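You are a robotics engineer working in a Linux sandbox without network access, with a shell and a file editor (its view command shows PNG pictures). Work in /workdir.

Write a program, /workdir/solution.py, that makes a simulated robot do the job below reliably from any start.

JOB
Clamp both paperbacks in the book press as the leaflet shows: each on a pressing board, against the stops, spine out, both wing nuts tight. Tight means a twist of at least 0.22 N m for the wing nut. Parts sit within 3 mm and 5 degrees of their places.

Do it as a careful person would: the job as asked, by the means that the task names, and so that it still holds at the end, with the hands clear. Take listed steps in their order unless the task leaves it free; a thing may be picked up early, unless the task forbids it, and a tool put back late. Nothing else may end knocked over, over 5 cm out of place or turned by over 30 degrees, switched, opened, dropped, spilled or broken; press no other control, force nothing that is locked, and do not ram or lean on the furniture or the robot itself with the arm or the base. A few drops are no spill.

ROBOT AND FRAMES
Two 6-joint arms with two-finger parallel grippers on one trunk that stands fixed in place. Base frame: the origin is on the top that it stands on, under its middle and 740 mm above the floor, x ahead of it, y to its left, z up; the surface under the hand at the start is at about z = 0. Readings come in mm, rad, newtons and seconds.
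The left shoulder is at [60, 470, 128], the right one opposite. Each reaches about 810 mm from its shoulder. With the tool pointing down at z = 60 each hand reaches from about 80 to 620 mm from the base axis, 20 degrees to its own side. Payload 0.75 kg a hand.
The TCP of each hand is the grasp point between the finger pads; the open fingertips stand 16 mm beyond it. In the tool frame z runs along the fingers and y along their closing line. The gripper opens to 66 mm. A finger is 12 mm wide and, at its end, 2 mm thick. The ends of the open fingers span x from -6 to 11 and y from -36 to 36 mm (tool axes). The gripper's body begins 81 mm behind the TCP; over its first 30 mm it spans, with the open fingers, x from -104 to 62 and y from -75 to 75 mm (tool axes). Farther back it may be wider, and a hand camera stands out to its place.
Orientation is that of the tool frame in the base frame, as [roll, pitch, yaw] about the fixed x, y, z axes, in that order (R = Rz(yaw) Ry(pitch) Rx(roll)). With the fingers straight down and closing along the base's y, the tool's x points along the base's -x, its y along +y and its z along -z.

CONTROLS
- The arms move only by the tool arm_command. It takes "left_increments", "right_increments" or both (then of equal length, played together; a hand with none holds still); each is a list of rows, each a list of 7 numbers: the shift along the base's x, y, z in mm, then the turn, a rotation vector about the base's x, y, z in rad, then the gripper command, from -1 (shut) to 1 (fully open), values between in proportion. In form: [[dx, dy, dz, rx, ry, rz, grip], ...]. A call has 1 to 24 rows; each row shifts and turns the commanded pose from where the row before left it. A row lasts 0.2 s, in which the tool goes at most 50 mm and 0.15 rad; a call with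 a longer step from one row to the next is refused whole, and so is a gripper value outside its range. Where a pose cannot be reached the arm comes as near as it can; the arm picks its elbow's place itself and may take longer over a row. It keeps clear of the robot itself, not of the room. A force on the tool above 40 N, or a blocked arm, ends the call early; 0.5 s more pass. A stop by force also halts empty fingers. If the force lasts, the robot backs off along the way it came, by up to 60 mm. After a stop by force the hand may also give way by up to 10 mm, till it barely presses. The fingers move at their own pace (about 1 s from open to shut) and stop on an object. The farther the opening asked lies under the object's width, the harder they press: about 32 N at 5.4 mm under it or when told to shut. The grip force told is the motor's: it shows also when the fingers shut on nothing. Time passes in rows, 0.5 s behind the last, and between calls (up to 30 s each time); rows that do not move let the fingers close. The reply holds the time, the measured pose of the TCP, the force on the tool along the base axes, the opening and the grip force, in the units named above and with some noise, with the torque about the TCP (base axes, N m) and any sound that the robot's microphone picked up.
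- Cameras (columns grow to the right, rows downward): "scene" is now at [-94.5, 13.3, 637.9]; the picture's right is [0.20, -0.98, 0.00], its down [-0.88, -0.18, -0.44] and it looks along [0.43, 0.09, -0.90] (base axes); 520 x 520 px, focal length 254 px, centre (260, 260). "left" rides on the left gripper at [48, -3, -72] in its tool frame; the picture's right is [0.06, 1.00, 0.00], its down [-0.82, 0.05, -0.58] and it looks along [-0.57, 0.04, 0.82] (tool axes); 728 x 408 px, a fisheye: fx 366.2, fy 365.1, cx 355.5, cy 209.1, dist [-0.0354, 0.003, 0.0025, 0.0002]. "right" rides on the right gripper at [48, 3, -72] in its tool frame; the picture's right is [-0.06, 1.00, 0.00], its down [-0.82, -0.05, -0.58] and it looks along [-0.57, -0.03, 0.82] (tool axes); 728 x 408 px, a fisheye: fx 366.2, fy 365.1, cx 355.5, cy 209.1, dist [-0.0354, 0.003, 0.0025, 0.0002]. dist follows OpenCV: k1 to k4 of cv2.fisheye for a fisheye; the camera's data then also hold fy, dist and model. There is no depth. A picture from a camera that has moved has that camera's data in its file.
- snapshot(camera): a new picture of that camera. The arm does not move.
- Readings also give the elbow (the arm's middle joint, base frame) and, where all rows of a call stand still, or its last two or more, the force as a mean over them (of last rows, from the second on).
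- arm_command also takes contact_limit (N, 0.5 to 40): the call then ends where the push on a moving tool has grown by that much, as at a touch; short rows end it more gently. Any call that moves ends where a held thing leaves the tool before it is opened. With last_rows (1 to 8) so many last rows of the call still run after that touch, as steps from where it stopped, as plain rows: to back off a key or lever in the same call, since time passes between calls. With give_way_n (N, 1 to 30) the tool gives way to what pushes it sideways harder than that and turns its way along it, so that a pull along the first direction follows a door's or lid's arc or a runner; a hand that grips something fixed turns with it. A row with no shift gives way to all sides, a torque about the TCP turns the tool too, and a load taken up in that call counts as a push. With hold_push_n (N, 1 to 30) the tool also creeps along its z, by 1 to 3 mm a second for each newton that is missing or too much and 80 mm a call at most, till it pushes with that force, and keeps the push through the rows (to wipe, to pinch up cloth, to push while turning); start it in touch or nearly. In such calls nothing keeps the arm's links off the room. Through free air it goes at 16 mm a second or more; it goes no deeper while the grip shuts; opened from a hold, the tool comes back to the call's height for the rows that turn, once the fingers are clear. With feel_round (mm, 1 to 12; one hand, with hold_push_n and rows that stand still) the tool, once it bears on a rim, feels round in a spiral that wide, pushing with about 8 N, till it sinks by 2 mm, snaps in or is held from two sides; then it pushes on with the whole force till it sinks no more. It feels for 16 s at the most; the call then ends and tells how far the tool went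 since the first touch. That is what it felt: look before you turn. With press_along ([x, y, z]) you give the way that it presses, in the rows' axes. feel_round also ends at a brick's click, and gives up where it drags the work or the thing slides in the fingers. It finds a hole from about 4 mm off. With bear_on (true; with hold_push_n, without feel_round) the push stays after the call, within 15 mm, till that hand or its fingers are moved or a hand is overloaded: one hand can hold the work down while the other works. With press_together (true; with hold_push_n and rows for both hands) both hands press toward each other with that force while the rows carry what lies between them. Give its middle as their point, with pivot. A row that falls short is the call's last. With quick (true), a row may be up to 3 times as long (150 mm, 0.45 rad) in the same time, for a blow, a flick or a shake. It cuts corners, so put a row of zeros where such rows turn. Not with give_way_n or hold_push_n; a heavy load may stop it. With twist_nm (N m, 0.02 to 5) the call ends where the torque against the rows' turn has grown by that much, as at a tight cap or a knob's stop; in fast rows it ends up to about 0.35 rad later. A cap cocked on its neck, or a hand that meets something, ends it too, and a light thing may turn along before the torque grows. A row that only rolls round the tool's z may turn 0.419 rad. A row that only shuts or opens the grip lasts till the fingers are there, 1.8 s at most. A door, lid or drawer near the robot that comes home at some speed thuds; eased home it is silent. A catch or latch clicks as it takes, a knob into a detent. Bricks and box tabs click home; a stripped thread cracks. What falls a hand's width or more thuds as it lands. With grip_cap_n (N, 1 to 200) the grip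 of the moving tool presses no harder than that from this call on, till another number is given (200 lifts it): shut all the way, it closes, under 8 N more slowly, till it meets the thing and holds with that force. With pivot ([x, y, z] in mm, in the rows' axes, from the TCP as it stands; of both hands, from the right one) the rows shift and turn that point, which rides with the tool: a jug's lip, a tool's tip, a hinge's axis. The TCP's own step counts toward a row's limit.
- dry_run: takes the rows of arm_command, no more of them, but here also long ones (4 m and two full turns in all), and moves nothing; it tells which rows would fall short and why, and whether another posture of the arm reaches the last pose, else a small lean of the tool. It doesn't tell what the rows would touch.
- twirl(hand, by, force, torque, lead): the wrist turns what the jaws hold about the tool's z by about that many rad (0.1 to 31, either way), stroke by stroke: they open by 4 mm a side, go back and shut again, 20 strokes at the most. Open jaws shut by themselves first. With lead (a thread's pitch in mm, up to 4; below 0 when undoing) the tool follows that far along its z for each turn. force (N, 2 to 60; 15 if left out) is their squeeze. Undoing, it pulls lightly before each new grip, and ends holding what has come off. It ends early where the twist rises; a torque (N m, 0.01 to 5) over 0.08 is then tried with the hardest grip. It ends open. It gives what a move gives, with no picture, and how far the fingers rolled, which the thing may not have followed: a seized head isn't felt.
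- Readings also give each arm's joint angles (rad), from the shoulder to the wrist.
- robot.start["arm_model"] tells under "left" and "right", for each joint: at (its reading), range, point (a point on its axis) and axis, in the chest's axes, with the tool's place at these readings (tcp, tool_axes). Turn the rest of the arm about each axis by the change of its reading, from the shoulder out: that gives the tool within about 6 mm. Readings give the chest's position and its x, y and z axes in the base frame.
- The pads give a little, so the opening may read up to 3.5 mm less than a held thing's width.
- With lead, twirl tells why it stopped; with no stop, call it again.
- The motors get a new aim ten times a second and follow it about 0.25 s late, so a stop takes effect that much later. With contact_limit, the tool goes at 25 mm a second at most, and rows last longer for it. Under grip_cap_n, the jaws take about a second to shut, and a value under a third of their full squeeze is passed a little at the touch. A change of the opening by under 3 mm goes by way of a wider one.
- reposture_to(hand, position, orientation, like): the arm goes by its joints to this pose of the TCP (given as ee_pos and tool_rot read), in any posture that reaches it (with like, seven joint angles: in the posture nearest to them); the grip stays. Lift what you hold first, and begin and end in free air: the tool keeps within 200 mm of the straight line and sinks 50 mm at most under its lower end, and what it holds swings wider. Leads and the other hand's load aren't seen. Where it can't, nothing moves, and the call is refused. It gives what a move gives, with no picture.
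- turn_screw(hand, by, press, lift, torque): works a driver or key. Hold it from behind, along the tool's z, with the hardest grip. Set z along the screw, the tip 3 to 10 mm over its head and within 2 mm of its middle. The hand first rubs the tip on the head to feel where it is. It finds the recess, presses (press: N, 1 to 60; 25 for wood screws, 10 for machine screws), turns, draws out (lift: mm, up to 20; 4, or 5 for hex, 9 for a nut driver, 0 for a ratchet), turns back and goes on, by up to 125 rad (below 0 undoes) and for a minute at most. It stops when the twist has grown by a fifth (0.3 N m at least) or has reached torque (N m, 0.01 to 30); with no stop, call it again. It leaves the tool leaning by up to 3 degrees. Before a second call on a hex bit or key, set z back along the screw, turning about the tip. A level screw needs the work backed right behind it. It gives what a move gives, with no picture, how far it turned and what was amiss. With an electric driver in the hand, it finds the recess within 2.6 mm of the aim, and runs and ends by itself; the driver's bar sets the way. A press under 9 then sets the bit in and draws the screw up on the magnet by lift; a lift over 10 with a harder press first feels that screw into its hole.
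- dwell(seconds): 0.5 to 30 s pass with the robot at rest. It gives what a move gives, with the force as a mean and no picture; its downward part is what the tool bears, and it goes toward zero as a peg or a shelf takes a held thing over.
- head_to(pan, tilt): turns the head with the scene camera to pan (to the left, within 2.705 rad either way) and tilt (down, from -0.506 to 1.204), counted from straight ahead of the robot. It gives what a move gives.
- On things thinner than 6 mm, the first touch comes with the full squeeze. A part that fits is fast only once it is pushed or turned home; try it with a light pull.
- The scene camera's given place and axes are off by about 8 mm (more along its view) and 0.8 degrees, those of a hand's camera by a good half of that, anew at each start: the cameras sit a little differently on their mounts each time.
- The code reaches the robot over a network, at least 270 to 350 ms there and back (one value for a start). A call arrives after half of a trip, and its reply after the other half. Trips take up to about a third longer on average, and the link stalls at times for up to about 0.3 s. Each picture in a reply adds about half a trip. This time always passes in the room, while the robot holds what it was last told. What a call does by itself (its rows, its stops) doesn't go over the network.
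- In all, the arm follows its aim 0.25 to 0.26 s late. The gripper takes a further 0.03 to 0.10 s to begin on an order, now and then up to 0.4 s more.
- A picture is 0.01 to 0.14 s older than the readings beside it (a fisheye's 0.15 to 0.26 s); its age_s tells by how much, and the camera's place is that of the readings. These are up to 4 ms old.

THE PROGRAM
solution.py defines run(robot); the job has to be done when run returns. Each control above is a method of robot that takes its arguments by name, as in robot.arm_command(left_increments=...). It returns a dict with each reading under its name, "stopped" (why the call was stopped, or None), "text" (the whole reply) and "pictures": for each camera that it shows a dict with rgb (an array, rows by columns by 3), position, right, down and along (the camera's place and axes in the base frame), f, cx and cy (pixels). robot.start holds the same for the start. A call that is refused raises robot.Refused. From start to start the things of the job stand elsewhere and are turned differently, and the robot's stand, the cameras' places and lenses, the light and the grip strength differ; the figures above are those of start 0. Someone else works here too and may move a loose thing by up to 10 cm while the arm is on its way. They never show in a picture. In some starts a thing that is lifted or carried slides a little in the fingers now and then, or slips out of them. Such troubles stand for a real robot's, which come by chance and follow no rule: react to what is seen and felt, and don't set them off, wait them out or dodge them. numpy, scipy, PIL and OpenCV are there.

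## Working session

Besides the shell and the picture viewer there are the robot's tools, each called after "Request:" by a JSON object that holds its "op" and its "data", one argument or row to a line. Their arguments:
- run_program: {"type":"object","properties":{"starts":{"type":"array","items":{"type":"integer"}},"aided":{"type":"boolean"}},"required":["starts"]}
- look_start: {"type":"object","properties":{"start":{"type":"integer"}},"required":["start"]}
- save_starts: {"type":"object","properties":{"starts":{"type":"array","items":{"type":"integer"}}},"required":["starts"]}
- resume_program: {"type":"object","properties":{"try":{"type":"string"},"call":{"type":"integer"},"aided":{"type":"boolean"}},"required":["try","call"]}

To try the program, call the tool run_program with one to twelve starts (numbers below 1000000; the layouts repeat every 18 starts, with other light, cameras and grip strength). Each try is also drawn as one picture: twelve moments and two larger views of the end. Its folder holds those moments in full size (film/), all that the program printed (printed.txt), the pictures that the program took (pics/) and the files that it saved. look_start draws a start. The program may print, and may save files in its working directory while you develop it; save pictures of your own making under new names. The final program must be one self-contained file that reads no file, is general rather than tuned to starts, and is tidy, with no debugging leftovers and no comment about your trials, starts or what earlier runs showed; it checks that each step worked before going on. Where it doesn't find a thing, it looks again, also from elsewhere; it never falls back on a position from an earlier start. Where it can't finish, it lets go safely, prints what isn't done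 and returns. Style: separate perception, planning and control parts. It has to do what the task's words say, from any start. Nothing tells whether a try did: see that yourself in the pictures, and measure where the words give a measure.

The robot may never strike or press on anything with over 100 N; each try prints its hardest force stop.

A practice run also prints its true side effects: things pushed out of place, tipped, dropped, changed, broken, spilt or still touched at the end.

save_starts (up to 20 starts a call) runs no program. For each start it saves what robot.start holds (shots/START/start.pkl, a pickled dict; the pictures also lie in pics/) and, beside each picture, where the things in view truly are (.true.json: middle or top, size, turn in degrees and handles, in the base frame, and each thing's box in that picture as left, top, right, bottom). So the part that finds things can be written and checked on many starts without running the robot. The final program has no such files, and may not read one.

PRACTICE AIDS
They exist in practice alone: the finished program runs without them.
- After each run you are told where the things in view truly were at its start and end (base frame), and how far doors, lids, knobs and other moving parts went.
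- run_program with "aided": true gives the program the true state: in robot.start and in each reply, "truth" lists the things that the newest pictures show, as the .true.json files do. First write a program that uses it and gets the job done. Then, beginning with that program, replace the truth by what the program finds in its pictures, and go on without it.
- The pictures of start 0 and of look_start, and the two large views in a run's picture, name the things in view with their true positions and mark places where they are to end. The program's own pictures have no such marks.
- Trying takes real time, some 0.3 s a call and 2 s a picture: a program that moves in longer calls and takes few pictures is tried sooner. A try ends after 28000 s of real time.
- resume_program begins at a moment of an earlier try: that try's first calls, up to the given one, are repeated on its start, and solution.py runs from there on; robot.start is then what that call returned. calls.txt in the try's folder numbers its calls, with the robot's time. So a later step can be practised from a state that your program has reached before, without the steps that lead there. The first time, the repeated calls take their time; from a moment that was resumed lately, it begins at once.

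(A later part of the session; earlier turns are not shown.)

```bash
cd /workdir; ls; wc -l src/* dev/*; cat mk.sh mock.sh
```

```text
__pycache__
dev
mk.sh
mock.sh
pics
runs
shots
solution.py
src
start0
tab.py
   116 src/a_geom.py
    41 src/b2_things.py
   212 src/b_parts.py
   276 src/c_vision.py
    61 src/d_kin.py
    93 src/e2_eyes.py
   140 src/e_world.py
    76 src/f_drive.py
   103 src/g_route.py
    77 src/h_hand.py
   182 src/i_plan.py
   160 src/j_skills.py
   118 src/k_job.py
     4 dev/c1.pkl
    13 dev/c1.py
    10 dev/c2.pkl
    33 dev/c2.py
    58 dev/c3.py
    25 dev/c4.py
    23 dev/c5.pkl
    46 dev/c5.py
     6 dev/c6.py
    23 dev/col.py
    68 dev/dbg.py
    20 dev/f1.py
    14 dev/f2.py
    16 dev/k1.py
    27 dev/k2.py
     6 dev/k3.py
    17 dev/k4.py
    17 dev/k5.py
    16 dev/k6.py
     9 dev/k7.py
    31 dev/kin0.py
    10 dev/l1.py
     7 dev/l2.py
    45 dev/mock.py
    14 dev/mock_extra.py
    16 dev/mont.py
     9 dev/n1.py
    26 dev/n2.py
    39 dev/p1.py
    47 dev/plan_test.py
    20 dev/setup.py
    23 dev/v1.py
     5 dev/v2.py
    23 dev/v3.py
    12 dev/v4.py
    19 dev/v5.py
   191 dev/vis0.py
    21 dev/x1.py
    48 dev/x2.py
    25 dev/x3.py
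    16 dev/x4.py
    26 dev/x5.py
    28 dev/x6.py
    11 dev/x7.py
    42 dev/xlib.py
  2860 total
#!/bin/bash
cd /workdir; cat src/a_geom.py src/b_parts.py src/b2_things.py src/c_vision.py src/e_world.py src/e2_eyes.py src/d_kin.py src/g_route.py src/i_plan.py src/f_drive.py src/h_hand.py src/j_skills.py src/k_job.py dev/dbg.py "$@" > solution.py; python -m py_compile solution.py
#!/bin/bash
export OMP_NUM_THREADS=1 OPENBLAS_NUM_THREADS=1
(python /workdir/dev/mock.py 0 1 2 3 4 5 6 7 8 > /tmp/a.txt 2>&1 & python /workdir/dev/mock.py 9 10 11 12 13 14 15 16 17 > /tmp/b.txt 2>&1; wait); cat /tmp/a.txt /tmp/b.txt
```

```bash
cd /workdir; cat src/a_geom.py src/b_parts.py src/b2_things.py
```

```text
import collections
import functools
import itertools

import cv2
import numpy as np
from scipy.spatial.transform import Rotation

DEG = np.pi / 180
X, Y, Z = np.eye(3)
HANDS = ("left", "right")


# ============================================================================
# Geometry: poses are 4 x 4 matrices, lengths mm, angles rad
# ============================================================================

def shift(*vector):
    pose = np.eye(4)
    pose[:3, 3] = vector[0] if len(vector) == 1 else vector
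    return pose


def turn(rotation_vector, about=(0, 0, 0)):
    pose = np.eye(4)
    pose[:3, :3] = cv2.Rodrigues(np.array(rotation_vector, float))[0]
    pose[:3, 3] = about - pose[:3, :3] @ about
    return pose


def from_axes(x, y, z, origin):
    pose = np.eye(4)
    pose[:3] = np.column_stack([x, y, z, origin])
    return pose


def inverse(pose):
    result = np.eye(4)
    result[:3, :3] = pose[:3, :3].T
    result[:3, 3] = -pose[:3, :3].T @ pose[:3, 3]
    return result


def carry(pose, points):
    return np.asarray(points, float) @ pose[:3, :3].T + pose[:3, 3]


def rotation_of(pose):
    return Rotation.from_matrix(pose[:3, :3]).as_rotvec()


def from_twist(twist):
    return shift(twist[:3]) @ turn(twist[3:])


def to_twist(pose):
    return np.concatenate([pose[:3, 3], rotation_of(pose)])


def adjoint(pose):
    """Matrix that takes a twist from a pose's own frame to its parent's."""
    result = np.zeros((6, 6))
    result[:3, :3] = result[3:, 3:] = pose[:3, :3]
    result[:3, 3:] = np.cross(pose[:3, 3], pose[:3, :3].T).T
    return result


def spread(mm, degrees, frame=None):
    """Covariance of a twist with these deviations along and about a frame's axes."""
    sigma = np.concatenate([np.broadcast_to(mm, 3), np.broadcast_to(degrees, 3) * DEG])
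    root = np.diag(sigma) if frame is None else adjoint(frame) * sigma
    return root @ root.T


def unit(vectors):
    vectors = np.asarray(vectors, float)
    return vectors / np.maximum(np.linalg.norm(vectors, axis=-1, keepdims=True), 1e-9)


def wrap(angle, period=2 * np.pi):
    return (angle + period / 2) % period - period / 2


def yaw_of(pose):
    return np.arctan2(pose[1, 0], pose[0, 0])


def flat(x, y, z, yaw):
    return shift(x, y, z) @ turn(yaw * Z)


def levelled(pose, height=None):
    return flat(pose[0, 3], pose[1, 3], pose[2, 3] if height is None else height, yaw_of(pose))


def angle_between(a, b):
    return np.arccos(np.clip(unit(a) @ unit(b), -1, 1))


def blend(a, b, share):
    """The pose that share of the straight way from a to b."""
    pose = turn(share * rotation_of(b @ inverse(a))) @ a
    pose[:3, 3] = (1 - share) * a[:3, 3] + share * b[:3, 3]
    return pose


def separation(a, b):
    """Distance and angle between two poses."""
    return np.linalg.norm(a[:3, 3] - b[:3, 3]), np.linalg.norm(rotation_of(a @ inverse(b)))


def pointing(origin, closing, along):
    """The tool pose whose fingers point along one direction and close along another."""
    return from_axes(np.cross(closing, along), closing, along, origin)


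# ============================================================================
# The things of the job and the robot's hand, each in its own frame
# ============================================================================

class Shape:
    """Edge samples to match with pictures, and boxes that stand for the solid.

    A row of edges holds a point, the tangent, the normals of the two faces, whether
    the edge shows only as an outline, and whether it borders the shape's colour.
    """

    def __init__(self, colour=None, step=5.0):
        self.colour, self.step = colour, step
        self.edges, self.boxes = np.zeros((0, 14)), np.zeros((0, 2, 3))

    def line(self, a, b, one, other, smooth=False, tinted=True):
        a, b = np.array(a, float), np.array(b, float)
        count = max(1, round(np.linalg.norm(b - a) / self.step))
        points = a + np.outer((np.arange(count) + 0.5) / count, b - a)
        rest = np.tile([*unit(b - a), *one, *other, smooth, tinted], (count, 1))
        self.edges = np.vstack([self.edges, np.hstack([points, rest])])

    def border(self, a, b, face, outward, tinted=True):
        """An edge that is an outline from wherever the face is seen."""
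        self.line(a, b, face, 0.1 * np.asarray(outward) - face, tinted=tinted)

    def prism(self, outline, low, high, frame=np.eye(4), tinted=True, foot=True):
        up = frame[:3, 2]
        bottom, top = (carry(frame, [(x, y, z) for x, y in outline]) for z in (low, high))
        sides = np.cross(unit(top - np.roll(top, 1, axis=0)), up)
        for i in range(len(outline)):
            self.line(top[i - 1], top[i], up, sides[i], tinted=tinted)
            if foot:
                self.line(bottom[i - 1], bottom[i], -up, sides[i], tinted=tinted)
            corner = np.cross(sides[i - 1], sides[i]) @ up
            if corner > 0:
                self.line(bottom[i - 1], top[i - 1], sides[i - 1], sides[i], corner < 0.55, tinted)

    def solid(self, one, other):
        self.boxes = np.vstack([self.boxes, [np.sort([one, other], axis=0)]])

    def block(self, one, other, **options):
        (x0, y0, z0), (x1, y1, z1) = np.sort([one, other], axis=0)
        self.prism([(x0, y0), (x1, y0), (x1, y1), (x0, y1)], z0, z1, **options)
        self.solid(one, other)

    def rod(self, x, y, radius, low, high, **options):
        self.prism(circle(x, y, radius), low, high, **options)
        for a, b in ((0.92, 0.38), (0.38, 0.92), (0.7, 0.7)):
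            self.solid((x - a * radius, y - b * radius, low), (x + a * radius, y + b * radius, high))

    def hole(self, x, y, radius, height, facing=Z):
        rim = circle(x, y, radius)
        for i in range(len(rim)):
            self.line((*rim[i - 1], height), (*rim[i], height), facing, facing, tinted=False)

    def hull(self):
        """Points along the edges of the boxes."""
        points = []
        for low, high in self.boxes:
            ticks = [np.linspace(a, b, int((b - a) / 14) + 2) for a, b in zip(low, high)]
            grid = np.array(list(itertools.product(*ticks)))
            points.append(grid[(np.isclose(grid, low) | np.isclose(grid, high)).sum(1) >= 2])
        return np.vstack(points)

    def bounds(self):
        return np.array([self.boxes[:, 0].min(0), self.boxes[:, 1].max(0)])


def circle(x, y, radius, count=20):
    angles = np.arange(count) * 2 * np.pi / count
    return np.column_stack([x + radius * 1.008 * np.cos(angles), y + radius * 1.008 * np.sin(angles)])


def rounded(corners, radii):
    """The outline through right-angled corners, each rounded off."""
    corners, outline = np.array(corners, float), []
    for i, (corner, radius) in enumerate(zip(corners, radii)):
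        back, ahead = unit(corners[i - 1] - corner), unit(corners[(i + 1) % len(corners)] - corner)
        outline += [corner + radius * (back * (1 - np.sin(t)) + ahead * (1 - np.cos(t)))
                    for t in np.linspace(0, np.pi / 2, 4)]
    return outline


STUD_X, STUD_TOP, THREAD_END, STOP_Y, BED = 90.0, 134.0, 102.0, 47.0, 50.0
BOARD_THICK, PLATEN_THICK, BOOK_LENGTH, BOOK_WIDTH = 9.0, 16.0, 148.0, 105.0
BOOK_THICK = {"green": 20.0, "pink": 17.0}
HANDLE_TOP, NUT_SPAN = 42.0, 43.0
FINGERTIP = 16.0


def press_shape():
    """The origin is on the table between the studs; y points to the stops."""
    shape = Shape("blue")
    shape.block((-120.2, -44, 23.7), (120.2, 62, BED - 1.7))
    for side in (-1, 1):
        shape.block((side * 86.5, -70, 0), (side * 115, 70, 23.7), tinted=False)
        shape.rod(side * STUD_X, 0, 3.9, BED, STUD_TOP - 1, tinted=False, foot=False)
        shape.hole(side * STUD_X, 0, 3, STUD_TOP)
        shape.rod(side * 45, STOP_Y + 5, 4.8, BED, 111, foot=False)
    return shape


def eared_shape(colour, thickness):
    """A plate with an ear at each end and a hole in each ear; the origin is under its middle."""
    shape = Shape(colour)
    half = [(76, -44), (76, -20), (116, -20), (116, 20), (76, 20), (76, 44)]
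    shape.prism(rounded(half + [(-x, -y) for x, y in half], (4, 3, 8, 8, 3, 4) * 2), 0, thickness)
    shape.solid((-75, -43, 0), (75, 43, thickness))
    shape.solid((-114, -19, 0), (114, 19, thickness))
    for side in (-1, 1):
        shape.hole(side * STUD_X, 0, 4.7, thickness)
        shape.hole(side * STUD_X, 0, 4.7, 0, -Z)
    return shape


def platen_shape():
    shape = eared_shape("blue", PLATEN_THICK)
    shape.block((-54.5, -9.7, PLATEN_THICK), (54.5, 9.7, HANDLE_TOP), foot=False, tinted=False)
    return shape


def book_shape(colour):
    """The origin is in the middle; the spine faces -y and the front cover +z."""
    shape = Shape(colour)
    half = np.array([BOOK_LENGTH, BOOK_WIDTH, BOOK_THICK[colour]]) / 2
    shape.block(-half, half)
    return shape


def nut_shape():
    """The origin is under the hub; the wings stand along x."""
    shape = Shape("brass", 1.8)
    shape.rod(0, 0, 7.95, 0, 11.6)
    shape.hole(0, 0, 4.25, 11.6)
    shape.hole(0, 0, 4.25, 0, -Z)
    wing = [(7.8, 2.9), (16.1, 6.0), (21.5, 14.3), (21.5, 21.2), (18.3, 24), (13.3, 24), (7.8, 11.7)]
    for side in (-1, 1):
        shape.prism(wing, -2, 2, from_axes(side * X, Z, -side * Y, 0 * Z))
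        shape.solid((side * 12.5, -2, 13), (side * 21, 2, 22))
        shape.solid((side * 7, -2, 6), (side * 16, 2, 13))
    return shape


def leaflet_shape():
    """A sheet that leans back on its stand and faces -y."""
    shape = Shape()
    for low in range(0, 265, 38):
        shape.solid((-210, low / 2 - 100, low), (210, 96, low + 38))
    return shape


def leaflet_marks(across, up):
    """Points on the leaflet that lie so far from the middle of each of its nine drawings."""
    cells = [(x + across, y + up, 0) for x in (-135, 0, 135) for y in (46, 129, 212)]
    return carry(shift(0, -96, 0) @ turn(63 * DEG * X), cells)


MOUNTS = {"left": from_twist([47.3, -2.8, -71.1, -0.4901, -0.4617, 1.4598]),
          "right": from_twist([47.6, 2.9, -72.1, -0.4691, -0.4980, 1.5748])}
FINGER = np.array([(7.29, 0.53, 16.0), (-2.61, 0.53, 16.0), (-24.26, 6.29, -46.2), (7.29, 2.91, 16.0),
                   (15.72, 21.12, -26.2), (17.6, 25.4, -37.2), (25, 26.4, -45.2), (27, 26.4, -56), (22, 6.3, -60),
                   (-30, 7, -70), (-24, 27, -60)])


def on_finger(points, gap, side):
    return (np.asarray(points) + gap / 2 * Y) * (1, side, 1)


def fingers_shape(gap):
    """The outline of the fingers as the hand's own camera sees it, in the tool frame."""
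    shape = Shape("finger", 2.0)
    for side in (-1, 1):
        corners = on_finger(FINGER, gap, side)
        for a, b, outward in ((0, 1, Z), (1, 2, -side * Y), (0, 3, Z), (3, 4, side * Y), (4, 5, side * Y)):
            shape.border(corners[a], corners[b], unit(MOUNTS["left"][:3, 3] - corners[a]), outward)
        window = on_finger([(7.76, 6.88, -39.2), (9.15, 6.88, -44.4), (19.14, 6.88, -54.7)], gap, side)
        for a, b in zip(window, window[1:]):
            shape.border(a, b, unit(MOUNTS["left"][:3, 3] - a), Z, tinted=False)
    return shape


@functools.cache
def hand_shape(gap):
    """The room that a hand takes, in the tool frame."""
    shape = Shape()
    steps = (16, 10, 2, -8, -20, -36, -81)
    for side, (front, back) in itertools.product((-1, 1), zip(steps, steps[1:])):
        depth = min(FINGERTIP - back, 60)
        shape.solid(*on_finger([(-3 - 0.35 * depth, 0, back), (7.5 + 0.2 * depth, 3 + 0.44 * depth, front)], gap, side))
    shape.solid((-40, -75, -125), (40, 75, -81))
    shape.solid((-104, -30, -150), (62, 30, -81))
    shape.solid((34, -22, -81), (62, 22, -62))
    shape.solid((-36, -36, -235), (36, 36, -111))
    return shape


def forearm_shape(length):
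    shape = Shape()
    shape.solid((-32, -36, -30), (32, 36, length + 20))
    return shape


def mast_shape():
    shape = Shape()
    shape.solid((-46, -46, 0), (46, 46, 45))
    shape.solid((-40, -24, 45), (24, 24, 720))
    return shape


Grasp = collections.namedtuple("Grasp", "pose width opening cost")
STANDING = turn(-np.pi / 2 * X)


class Thing:
    """Something on the table, with the poses that it may rest in and the ways to grasp it."""

    def __init__(self, name, shape, rests=(), grasps=()):
        self.name, self.shape, self.rests, self.grasps = name, shape, rests, grasps


def grasps_at(point, closing, along, leans, depth, width, spare, cost=0.0, sides=(1, -1)):
    """Grasps that meet a point at a depth behind the fingertips and lean about the closing line."""
    return [Grasp(pointing(point, side * closing, along) @ turn(lean * DEG * Y) @ shift(-2.3 * (depth < 6), 0, depth - FINGERTIP),
                  width, min(width + spare, 66), cost + abs(lean) / 20)
            for side in sides for lean in leans]


def make_board():
    grasps = [grasp for end in (-1, 1) for grasp in grasps_at((end * 91, 0, 4.5), -end * Y, -Z, [0], 5.9, 40, 16, sides=[1])]
    return Thing("pressing board", eared_shape("board", BOARD_THICK), [shift(0, 0, 0)], grasps)


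def make_platen():
    return Thing("platen", platen_shape(), [shift(0, 0, 0)], grasps_at((0, 0, 36), Y, -Z, range(-30, 31, 10), 16, 20, 30))


def make_book(colour):
    grasps = grasps_at((0, -BOOK_WIDTH / 2, 0), Z, Y, range(-45, 46, 15), 16, BOOK_THICK[colour], 26)
    return Thing(f"{colour} paperback", book_shape(colour), [shift(0, 0, BOOK_WIDTH / 2) @ STANDING], grasps)


def make_nut():
    """The first two grasps hold the wings' tips with the nut on the tool's axis."""
    grasps = grasps_at((0, 0, 18), X, -Z, [0], 11, NUT_SPAN, 17)
    grasps += grasps_at((0, 0, 18), X, -Z, (-30, -15, 15, 30), 9, NUT_SPAN, 17, 1.0)
    grasps += grasps_at((0, 0, 18), X, -Z, (-90, -80, 80, 90), 2.5, NUT_SPAN, 14, 1.0)
    grasps += grasps_at((0, 0, 8), Y, -Z, (-30, -15, 0, 15, 30), 4, 16, 18)
    return Thing("wing nut", nut_shape(), [shift(0, 0, 0), shift(0, 0, 12.5) @ turn(117 * DEG * X)], grasps)
```

```bash
cd /workdir; cat src/d_kin.py src/g_route.py
```

```text
class Kinematics:
    """Closed-form model of one arm, taken from the robot's own description of it."""

    def __init__(self, model, chest):
        self.used = [i for i, axis in enumerate(model["axis"]) if any(axis)]
        self.limits = np.array(model["range"])[self.used]
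        frame, axes, points = shift(chest), [], []
        for i in self.used:
            axis, point = unit(model["axis"][i]), np.array(model["point"][i])
            axes.append(frame[:3, :3] @ axis)
            points.append(carry(frame, point))
            frame = frame @ turn(-model["at"][i] * axis, point)
        tool = frame @ from_axes(*model["tool_axes"], model["tcp"])
        self.signs = np.sign(np.sum(axes, axis=1))
        self.shoulder = points[1]
        self.upper = (points[2] - points[1]) * (1, 0, 1)
        self.fore = np.linalg.norm(points[4] - points[2])
        self.hand = np.linalg.norm(tool[:3, 3] - points[4])
        self.flange = np.round(tool[:3, :3])
        self.span = np.linalg.norm(self.upper) + self.fore

    def frames(self, joints):
        """Poses of the six links, each with its origin on its joint, and of the tool."""
        frame, result = shift(self.shoulder), []
        offsets = (0 * Z, 0 * Z, self.upper, 0 * Z, self.fore * Z, 0 * Z)
        for angle, axis, offset in zip(joints * self.signs, (Z, Y, Y, Z, Y, Z), offsets):
            frame = frame @ shift(offset) @ turn(angle * axis)
            result.append(frame)
        return result + [frame @ from_axes(*self.flange.T, self.hand * Z)]

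    def tool(self, joints):
        return self.frames(joints)[-1]

    def screws(self, joints):
        """Base-frame twists of the tool for a unit turn of each joint, as columns."""
        frames = self.frames(joints)
        return np.column_stack([sign * adjoint(frame)[:, column]
                                for sign, frame, column in zip(self.signs, frames, (5, 4, 4, 5, 4, 5))])

    def solve(self, poses):
        """Elbow-up joint angles for one pose or many, and the reach that is left over."""
        poses = np.asarray(poses)
        arm = poses[..., :3, 3] - self.hand * poses[..., :3, 2] - self.shoulder
        radius, length = np.hypot(arm[..., 0], arm[..., 1]), np.linalg.norm(arm, axis=-1)
        upper, crook = np.linalg.norm(self.upper), np.arctan2(self.upper[0], self.upper[2])
        bend = np.arccos(np.clip((length ** 2 - upper ** 2 - self.fore ** 2) / (2 * upper * self.fore), -1, 1))
        rise = np.arctan2(radius, arm[..., 2]) - np.arctan2(self.fore * np.sin(bend), upper + self.fore * np.cos(bend))
        heading = np.arctan2(arm[..., 1], arm[..., 0])
        forearm = Rotation.from_euler("ZY", np.stack([heading, rise + bend], -1)).as_matrix()
        wrist = np.swapaxes(forearm, -1, -2) @ poses[..., :3, :3] @ self.flange.T
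        joints = np.stack([heading, rise - crook, bend + crook,
                           np.arctan2(wrist[..., 1, 2], wrist[..., 0, 2]),
                           np.arccos(np.clip(wrist[..., 2, 2], -1, 1)),
                           np.arctan2(wrist[..., 2, 1], -wrist[..., 2, 0])], -1)
        return joints * self.signs, self.span - length

    def room(self, joints):
        """The least distance of any joint from its end stops."""
        return np.minimum(joints - self.limits[:, 0], self.limits[:, 1] - joints).min(-1)


# ============================================================================
# Planning: room to move
# ============================================================================

def box_distance(points, boxes):
    """The least distance of the points from the boxes; below 0 if one is inside."""
    out = np.abs(points[:, None] - boxes.mean(1)) - np.ptp(boxes, axis=1) / 2
    return (np.linalg.norm(np.maximum(out, 0), axis=2) + np.minimum(out.max(2), 0)).min()


def clearance(shape, pose, other, other_pose, enough=40.0):
    """The distance between two solids, up to what is enough."""
    least, relative = enough, inverse(other_pose) @ pose
    for one, two, seen in ((shape, other, relative), (other, shape, inverse(relative))):
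        points = carry(seen, one.hull)
        points = points[((points > two.bounds[0] - enough) & (points < two.bounds[1] + enough)).all(1)]
        if len(points):
            least = min(least, box_distance(points, two.boxes))
    return least


class Router:
    """Finds free ways for an arm among the things, the mast and the other arm."""

    SPARE_REACH, SPARE_ANGLE = 9.0, 0.1

    def __init__(self, world):
        self.world, self.mast = world, mast_shape()
        self.forearm = forearm_shape(world.drives["left"].arm.fore)

    def limbs(self, hand, joints, gap, load=None):
        """The solids of an arm at these readings; load is a shape with its pose in the tool frame."""
        frames = self.world.drives[hand].arm.frames(joints + self.world.values[hand, "offsets"])
        tool = frames[-1] @ self.world.values[hand, "slack"]
        solids = [(hand_shape(round(gap)), tool), (self.forearm, frames[2])]
        return solids + ([(load[0], tool @ load[1])] if load else [])

    def load(self, hand):
        thing = self.world.held(hand)
        return (thing.shape, self.world.values[thing]) if thing else None

    def obstacles(self, but=(), beside=None):
        """The solids in the room; with a hand named, also the arm that works beside it."""
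        world = self.world
        solids = [(thing.shape, world.pose(thing)) for thing in world.things if thing not in but and not world.holder(thing)]
        for hand, drive in world.drives.items():
            if beside not in (hand, None):
                solids += self.limbs(hand, drive.joints, drive.gap, self.load(hand))
        return solids + [(self.mast, np.eye(4))]

    @staticmethod
    def room(solids, obstacles, floor=0.0):
        heights = [carry(pose, shape.hull)[:, 2].min() - floor for shape, pose in solids]
        return min(heights + [clearance(*solid, *obstacle) for solid in solids for obstacle in obstacles])

    def allows(self, hand, joints, spare):
        within = self.world.drives[hand].arm.room(joints) > self.SPARE_ANGLE
        return (spare > self.SPARE_REACH) & within & (joints[..., 4] > 0.25) & (np.abs(joints[..., 3]) < 2.2)

    def line(self, hand, start, goal):
        """Joint readings along the straight way between two tool poses."""
        distance, angle = separation(start, goal)
        count = int(max(distance / 6, angle / 0.04)) + 2
        return self.world.joints_for(hand, [blend(start, goal, share) for share in np.linspace(0, 1, count)])[0]

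    def drawn_in(self, hand, pose):
        """A tool pose moved towards the shoulder as far as the arm's reach asks."""
        inward = unit((self.world.drives[hand].arm.shoulder - carry(pose, -200 * Z)) * (1, 1, 0))
        poses = np.array([shift(drawn * inward) @ pose for drawn in range(0, 200, 4)])
        return poses[np.argmax(self.world.joints_for(hand, poses)[1] > self.SPARE_REACH)]

    def raised(self, hand, pose, height):
        """The way up from a tool pose to a height."""
        return self.line(hand, pose, self.drawn_in(hand, shift(max(height - pose[2, 3], 0) * Z) @ pose))

    def route(self, hand, goal, margin=25.0):
        """Legs of joint readings from where the hand is to a tool pose; None if all ways are too tight."""
        drive, start = self.world.drives[hand], self.world.tool(hand)
        obstacles, load = self.obstacles(beside=hand), self.load(hand)

        def room(joints):
            return self.room(self.limbs(hand, joints, drive.gap, load), obstacles, 25.0)

        end = self.world.joints_for(hand, goal)[0]
        ends = [(room(joints), drive.arm.tool(joints)[:3, 3]) for joints in (drive.joints, end)]

        def free(joints):
            place = drive.arm.tool(joints)[:3, 3]
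            return room(joints) >= min([margin] + [here - 3 + 0.15 * np.linalg.norm(place - there) for here, there in ends])

        for height, detour in itertools.product((0, 200, 260, 320, 380), (False, True)):
            up, down = self.raised(hand, start, height), self.raised(hand, goal, height)[::-1]
            corners = [up[-1], down[0]]
            if detour:
                middle = (up[-1] + down[0]) / 2
                corners.insert(1, np.array([middle[0], -0.45, 1.75, 0, 1.75, middle[5]]))
            across = [np.linspace(a, b, int(np.abs(a - b).max() / 0.03) + 2) for a, b in zip(corners, corners[1:])]
            legs = [leg for leg in [up, *across, down] if np.ptp(leg, axis=0).max() > 1e-4] or [down]
            if all(np.abs(np.diff(leg, axis=0)).max() < 0.3 for leg in legs) and all(map(free, np.vstack(legs)[::3])):
                return legs
        return None
```

```bash
cd /workdir; cat src/i_plan.py src/f_drive.py src/h_hand.py
```

```text
# ============================================================================
# Planning: which hand takes a thing how, and where it hands the thing over
# ============================================================================

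# A thing's poses that one grasp has to serve, the first being where it rests
Stop = collections.namedtuple("Stop", "poses cost")
Leg = collections.namedtuple("Leg", "hand grasp stop final")


def stop_at(pose, cost=0.0, rise=40.0):
    return Stop(np.array([pose, shift(rise / 2 * Z) @ pose, shift(rise * Z) @ pose]), cost)


def lowest(shape, pose):
    return carry(pose, shape.hull)[:, 2].min()


class Planner:
    """Chooses hands, grasps and places by reach and by room."""

    LOW_THINGS, REGRASP = 36.0, 7.0
    TIPS = np.array([(-2.6, 0, FINGERTIP), (7.3, 0, FINGERTIP)])
    BODY = np.array([(62, 22, -62), (-104, 30, -81), (40, 75, -81), (-40, 75, -81)])

    def __init__(self, world, router):
        self.world, self.router = world, router

    def strain(self, hand, tools):
        """How awkward these tool poses are; infinite where the arm can't take them."""
        joints, spare = self.world.joints_for(hand, tools.reshape(-1, 4, 4))
        up, height = tools[..., 2, :3].reshape(-1, 3), tools[..., 2, 3].ravel()
        body = height + (up[:, [0, 2]] @ self.BODY[:, [0, 2]].T - np.abs(up[:, 1:2]) * self.BODY[:, 1]).min(1)
        room = self.world.drives[hand].arm.room(joints)
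        cost = np.maximum(40 - spare, 0) / 10 + 5 * np.maximum(0.35 - room, 0) + np.arccos(np.clip(-up[:, 2], -1, 1))
        cost += np.maximum(np.abs(joints[:, 3]) - 1, 0) + np.maximum(70 - body, 0) / 20
        return np.where(self.router.allows(hand, joints, spare) & (body > self.LOW_THINGS), cost, np.inf).reshape(tools.shape[:-2])

    def roomy(self, hand, tools, gap, but=(), margin=3.0):
        """Whether the hand and its forearm keep off the things at all these tool poses."""
        obstacles = self.router.obstacles(but)
        return all(self.router.room(self.router.limbs(hand, joints, gap), obstacles, -margin - 3) > margin
                   for joints in self.world.joints_for(hand, tools)[0])

    def choose(self, options, but=(), gap=66.0, margin=3.0):
        """Of (cost, hand, tool poses) the cheapest that can be done, as (hand, tool poses)."""
        options = [(cost + self.strain(hand, np.array(tools)).max(), hand, tools) for cost, hand, tools in options]
        for cost, hand, tools in sorted(options, key=lambda option: option[0]):
            if np.isfinite(cost) and self.roomy(hand, tools, gap, but, margin):
                return hand, tools
        return None, None

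    def viewpoint(self, hand, point, distance, unlike=()):
        """A tool pose from which the hand's camera looks at a point, near the present one or unlike others."""
        options, now = [], self.world.tool(hand)
        for heading, lean in itertools.product(np.arange(0, 360, 30) * DEG, np.array([0, 20, 35]) * DEG):
            tool = turn(heading * Z) @ turn(lean * Y) @ pointing(0 * Z, Y, -Z)
            tool = shift(point - carry(tool @ MOUNTS[hand], distance * Z)) @ tool
            turns = [separation(tool, other)[1] for other in unlike]
            options.append((-3 * min(*turns, 1.6) if turns else 2 * separation(tool, now)[1], hand, [tool]))
        _, tools = self.choose(options, margin=25.0)
        return tools and tools[0]

    def free_places(self, thing, bare):
        """Stops on the bare table where a thing may be set down."""
        places = np.array(list(itertools.product(range(-20, 500, 30), range(-300, 301, 30), [0])))
        stops = []
        for rest, yaw in itertools.product(thing.rests, np.arange(0, 360, 30) * DEG):
            pose = turn(yaw * Z) @ rest
            footprint = carry(pose, thing.shape.hull) * (1, 1, 0)
            stops += [stop_at(shift(place) @ pose, self.REGRASP) for place in places[bare(places[:, None] + footprint).all(1)]]
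        return stops

    def next_leg(self, thing, targets, grasps, between=()):
        """The first leg of the cheapest way that takes a thing to one of the targets, held by one of the grasps."""
        pose, holder = self.world.pose(thing), self.world.holder(thing)
        ways = [(hand, grasp) for hand in HANDS for grasp in thing.grasps]
        fit = np.array([any(grasp is other for other in grasps) for _, grasp in ways])
        if holder:
            tool = inverse(self.world.values[thing])
            alike = min(range(len(ways)), key=lambda i: np.dot((1, 60), separation(ways[i][1].pose, tool)))
            ways.append((holder, ways[alike][1]._replace(pose=tool)))
            fit = np.append(fit, fit[alike] and separation(ways[alike][1].pose, tool)[1] < 0.35)
        stops = [stop_at(pose), *targets, *between]
        final = np.isin(np.arange(len(stops)), np.arange(len(targets)) + 1)
        poses, costs = np.array([stop.poses for stop in stops]), np.array([stop.cost for stop in stops])
        floors = np.array([lowest(thing.shape, stop.poses[0]) for stop in stops])
        table = np.zeros((len(stops), len(ways)))
        for i, (hand, grasp) in enumerate(ways):
            tools = np.concatenate([poses @ grasp.pose, poses[:, :1] @ grasp.pose @ shift(-30 * Z)], axis=1)
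            strain = self.strain(hand, tools).max(1)
            tips = tools[:, 0, 2, 3] + (tools[:, 0, 2, :3] @ self.TIPS.T).min(1)
            allowed = (tips > floors - 2.5) & (fit[i] | ~final) & (final | (strain < 4.5) | (np.arange(len(stops)) == 0))
            table[:, i] = np.where(allowed, strain + grasp.cost / 2, np.inf)
        if holder:
            table[0] = [np.inf] * (len(ways) - 1) + [0]
        for _ in range(400):
            chain = self.cheapest(table, costs, final)
            if chain is None:
                break
            tight = [(stop, way) for stop, way in chain
                     if not (holder and stop == 0) and not self.serves(thing, stops[stop], *ways[way], final[stop] or stop == 0)]
            if not tight:
                return Leg(*ways[chain[0][1]], stops[chain[1][0]], final[chain[1][0]])
            for stop, way in tight:
                table[stop, way] = np.inf
        return None

    def serves(self, thing, stop, hand, grasp, given):
        """Whether there is room for a grasp at a stop; a place that is only chosen needs more."""
        tools = [stop.poses[0] @ grasp.pose, stop.poses[-1] @ grasp.pose]
        return self.roomy(hand, tools, grasp.opening, [thing], -0.5 if given else 12.0)

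    @staticmethod
    def cheapest(table, costs, final):
        """The cheapest chain of (stop, way) pairs from stop 0 to a final stop."""
        to_go = np.where(final, costs, np.inf)
        for _ in range(2):
            held = (table + to_go[:, None]).min(0)
            to_go = np.where(final, costs, costs + (table + held).min(1))
            to_go[0] = np.inf
        stop, chain = 0, []
        while not final[stop]:
            held = (table + to_go[:, None]).min(0)
            way = (table[stop] + held).argmin()
            if not np.isfinite(table[stop, way] + held[way]):
                return None
            chain += [(stop, way), ((table[:, way] + to_go).argmin(), way)]
            stop = chain[-1][0]
        return chain


def plate_stops(press, height):
    """A board or the platen at its height in the press, either way round, and over the studs."""
    levels = (height, STUD_TOP, STUD_TOP + 12)
    return [Stop(np.array([press @ flat(0, 0, level, yaw) for level in levels]), 0.0) for yaw in (0, np.pi)]


def wiggle(top, bottom, size):
    """Heights, shifts and turns that rub a plate's two holes round on the studs on the way down."""
    k = np.arange(1, 23)
    sizes = size * np.interp(k, (0, 4, 10, 19, 22), (0, 0, 1, 1, 0))
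    return np.column_stack([np.interp(k, (0, 6, 22), (top, bottom + 2.5, bottom)), 0.8 * sizes * np.cos(1.05 * k),
                            sizes * np.sin(1.05 * k), sizes * np.sin(0.65 * k) / 130])


BOOK_SHORT = 20.0


def book_tilted(book, height, tilt):
    """In the press's frame: a book that stands on its fore edge, short of the stops, with the spine raised."""
    return turn(-tilt * X, np.array([0, STOP_Y - BOOK_SHORT, height])) @ shift(-BOOK_SHORT * Y) @ book_seat(book, height)


def book_seat(book, height):
    return shift(0, STOP_Y - BOOK_WIDTH / 2, height + book.shape.bounds[1, 2])


def book_stops(press, book, height):
    stops = []
    for tilt in np.array([30, 37, 44, 51]) * DEG:
        tilted = book_tilted(book, height, tilt)
        spine = np.array([0, -BOOK_WIDTH / 2, 0])
        lowered = shift(carry(book_tilted(book, height, 0), spine) - carry(tilted, spine) - 20 * Y) @ tilted @ shift(20 * Z)
        stops.append(Stop(press @ np.array([tilted, lowered, shift(25 * Z) @ tilted @ shift(-50 * Y)]), abs(tilt - 37 * DEG) * 6))
    return stops


def spine_pushes(seat, short, beyond):
    """Ways to push a book to its seat with the fingertips, from so far short of it to so far beyond."""
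    options = []
    for hand, lean in itertools.product(HANDS, np.array([10, 22, 35, 50, 60]) * DEG):
        tool = turn(lean * X) @ pointing(0 * Z, -X, -Z)
        tool = shift(np.array([0, -BOOK_WIDTH / 2, -2]) - carry(tool, Planner.TIPS[0])) @ tool
        options.append((4 * abs(lean - 22 * DEG), hand, [seat @ shift(y * Y) @ tool for y in (-short, beyond)]))
    return options


def nut_stops(press, side, height):
    levels = (height, STUD_TOP, STUD_TOP + 8)
    return [Stop(np.array([press @ flat(side * STUD_X, 0, level, yaw) for level in levels]), 0.0) for yaw in np.arange(4) * np.pi / 2]


# ============================================================================
# Control: one arm's motion
# ============================================================================

class Link:
    """The robot with its newest readings."""

    def __init__(self, robot):
        self.robot, self.readings = robot, dict(robot.start)

    def call(self, control, **arguments):
        reply = getattr(self.robot, control)(**arguments)
        self.readings.update(reply)
        return reply


class Drive:
    """Moves an arm's joint readings along paths, leading each joint by its friction."""

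    BAND = np.array([1.3, 12.5, 4.5, 0.8, 3.5, 2.8]) / 1000
    NOTCH = np.array([0.9, 1.0, 1.2, 1.8, 1.8, 1.8]) / 1000
    OPEN = 66.0

    def __init__(self, link, hand):
        self.link, self.hand = link, hand
        self.arm = Kinematics(link.readings["arm_model"][hand], link.readings["chest position"])
        self.aim, self.sag = self.joints, np.zeros(6)
        self.opening = self.OPEN

    def read(self, name):
        return np.array(self.link.readings[f"{self.hand}_{name}"])

    @property
    def joints(self):
        return self.read("joint angles")[self.arm.used]

    @property
    def gap(self):
        return float(self.read("finger_gap"))

    def send(self, steps, **options):
        """Plays rows of shifts and turns; returns why they were stopped, if they were."""
        grip = float(np.clip(2 * self.opening / self.OPEN - 1, -1, 1))
        rows = [[*map(float, step), grip] for step in steps]
        for first in range(0, len(rows), 24):
            reply = self.link.call("arm_command", **{f"{self.hand}_increments": rows[first:first + 24]}, **options)
            if reply["stopped"]:
                return reply["stopped"]
        return None

    def open_to(self, opening):
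        if opening != self.opening:
            self.opening = opening
            self.send(np.zeros((1, 6)))

    def follow(self, path, touching=False, rest=1, **options):
        """Passes through these joint readings, one to a row. In touch, a lag isn't taken for sag."""
        start = previous = self.joints
        side = np.clip((self.aim - start - self.sag) / self.BAND, -1, 1)
        needed = np.abs(np.array(path) - start).max(0) > self.NOTCH
        pose, steps = self.arm.tool(self.aim), []
        for joints in path:
            side = np.clip(side + 2 * (joints - previous) / self.NOTCH, -1, 1)
            self.aim = np.where(needed, joints + self.sag + side * self.BAND, self.aim)
            previous, before, pose = joints, pose, self.arm.tool(self.aim)
            step = np.concatenate([pose[:3, 3] - before[:3, 3], rotation_of(pose @ inverse(before))])
            parts = int(max(np.linalg.norm(step[:3]) / 49, np.linalg.norm(step[3:]) / 0.149)) + 1
            steps += [step / parts] * parts
        stopped = self.send(steps + [np.zeros(6)] * rest, **options)
        if not touching and not stopped:
            lag = self.aim - self.joints
            slid = np.abs(self.joints - start) > 3 * self.NOTCH
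            self.sag = np.where(slid, lag - side * self.BAND, np.clip(self.sag, lag - self.BAND, lag + self.BAND))
        return stopped


class Trouble(Exception):
    """A step didn't work out."""


class Hand:
    """Moves a tool to true poses."""

    def __init__(self, name, world, router):
        self.name, self.world, self.router, self.drive = name, world, router, world.drives[name]

    @property
    def pose(self):
        return self.world.tool(self.name)

    @property
    def home(self):
        shoulder = self.drive.arm.shoulder
        return pointing((shoulder[0] + 210, 1.06 * shoulder[1], 300), Y, -Z)

    def paced(self, leg, pace):
        """A leg as rows of at most so many mm, that begin and end softly."""
        tools = [self.drive.arm.tool(joints) for joints in leg]
        gaps = np.array([separation(a, b) for a, b in zip(tools, tools[1:])])
        efforts = np.maximum.reduce([gaps[:, 0], 280 * gaps[:, 1], 260 * np.abs(np.diff(leg, axis=0)).max(1)])
        along = np.append(0, np.cumsum(efforts + 1e-9))
        count = int(np.ceil(along[-1] / pace)) + 2 * (along[-1] > 12)
        speeds = np.minimum(np.minimum(np.arange(count), np.arange(count)[::-1]) + 1, 3)
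        marks = along[-1] * np.cumsum(speeds) / speeds.sum()
        return list(np.column_stack([np.interp(marks, along, column) for column in np.transpose(leg)]))

    def holding_at(self, pose):
        """The tool pose that brings the held thing to this pose."""
        return pose @ inverse(self.world.values[self.world.held(self.name)])

    def go(self, path, **options):
        stopped = self.drive.follow(path, **options)
        if stopped:
            raise Trouble(f"the {self.name} hand was stopped: {stopped}")

    def travel(self, goal):
        """Goes to a pose in free air, or as near as the arm reaches, round what is in the way."""
        legs = self.router.route(self.name, self.router.drawn_in(self.name, goal))
        if legs is None:
            raise Trouble(f"the {self.name} hand has no free way")
        self.go([row for leg in legs for row in self.paced(leg, 24.0 if self.world.held(self.name) else 34.0)], rest=2)

    def park(self):
        if separation(self.pose, self.home)[0] > 40:
            self.travel(self.home)

    def glide(self, *goals, pace=12.0, **options):
        """Goes along straight lines."""
        poses = [self.pose, *goals]
        path = np.vstack([self.router.line(self.name, a, b) for a, b in zip(poses, poses[1:])])
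        if np.abs(np.diff(path, axis=0)).max() > 0.3:
            raise Trouble(f"the {self.name} arm can't follow the line")
        self.go(self.paced(path, pace), **options)

    def trace(self, poses, **options):
        """Passes through tool poses, one to a row, in touch with something."""
        self.go(self.world.joints_for(self.name, poses)[0], touching=True, **options)

    def settle(self, goal, within=0.8, tries=4, lever=100.0):
        """Goes to a pose and corrects till it is off by no more than this sideways."""
        for _ in range(tries):
            off = goal[:3, 3] - self.pose[:3, 3]
            if max(np.hypot(*off[:2]), abs(off[2]) / 1.5, lever * separation(goal, self.pose)[1]) < within:
                break
            self.glide(goal, pace=8.0)

    def withdraw(self, distance):
        self.glide(self.router.drawn_in(self.name, self.pose @ shift(-distance * Z)))

    def lift(self, height, **options):
        self.glide(self.router.drawn_in(self.name, shift(height * Z) @ self.pose), **options)
```

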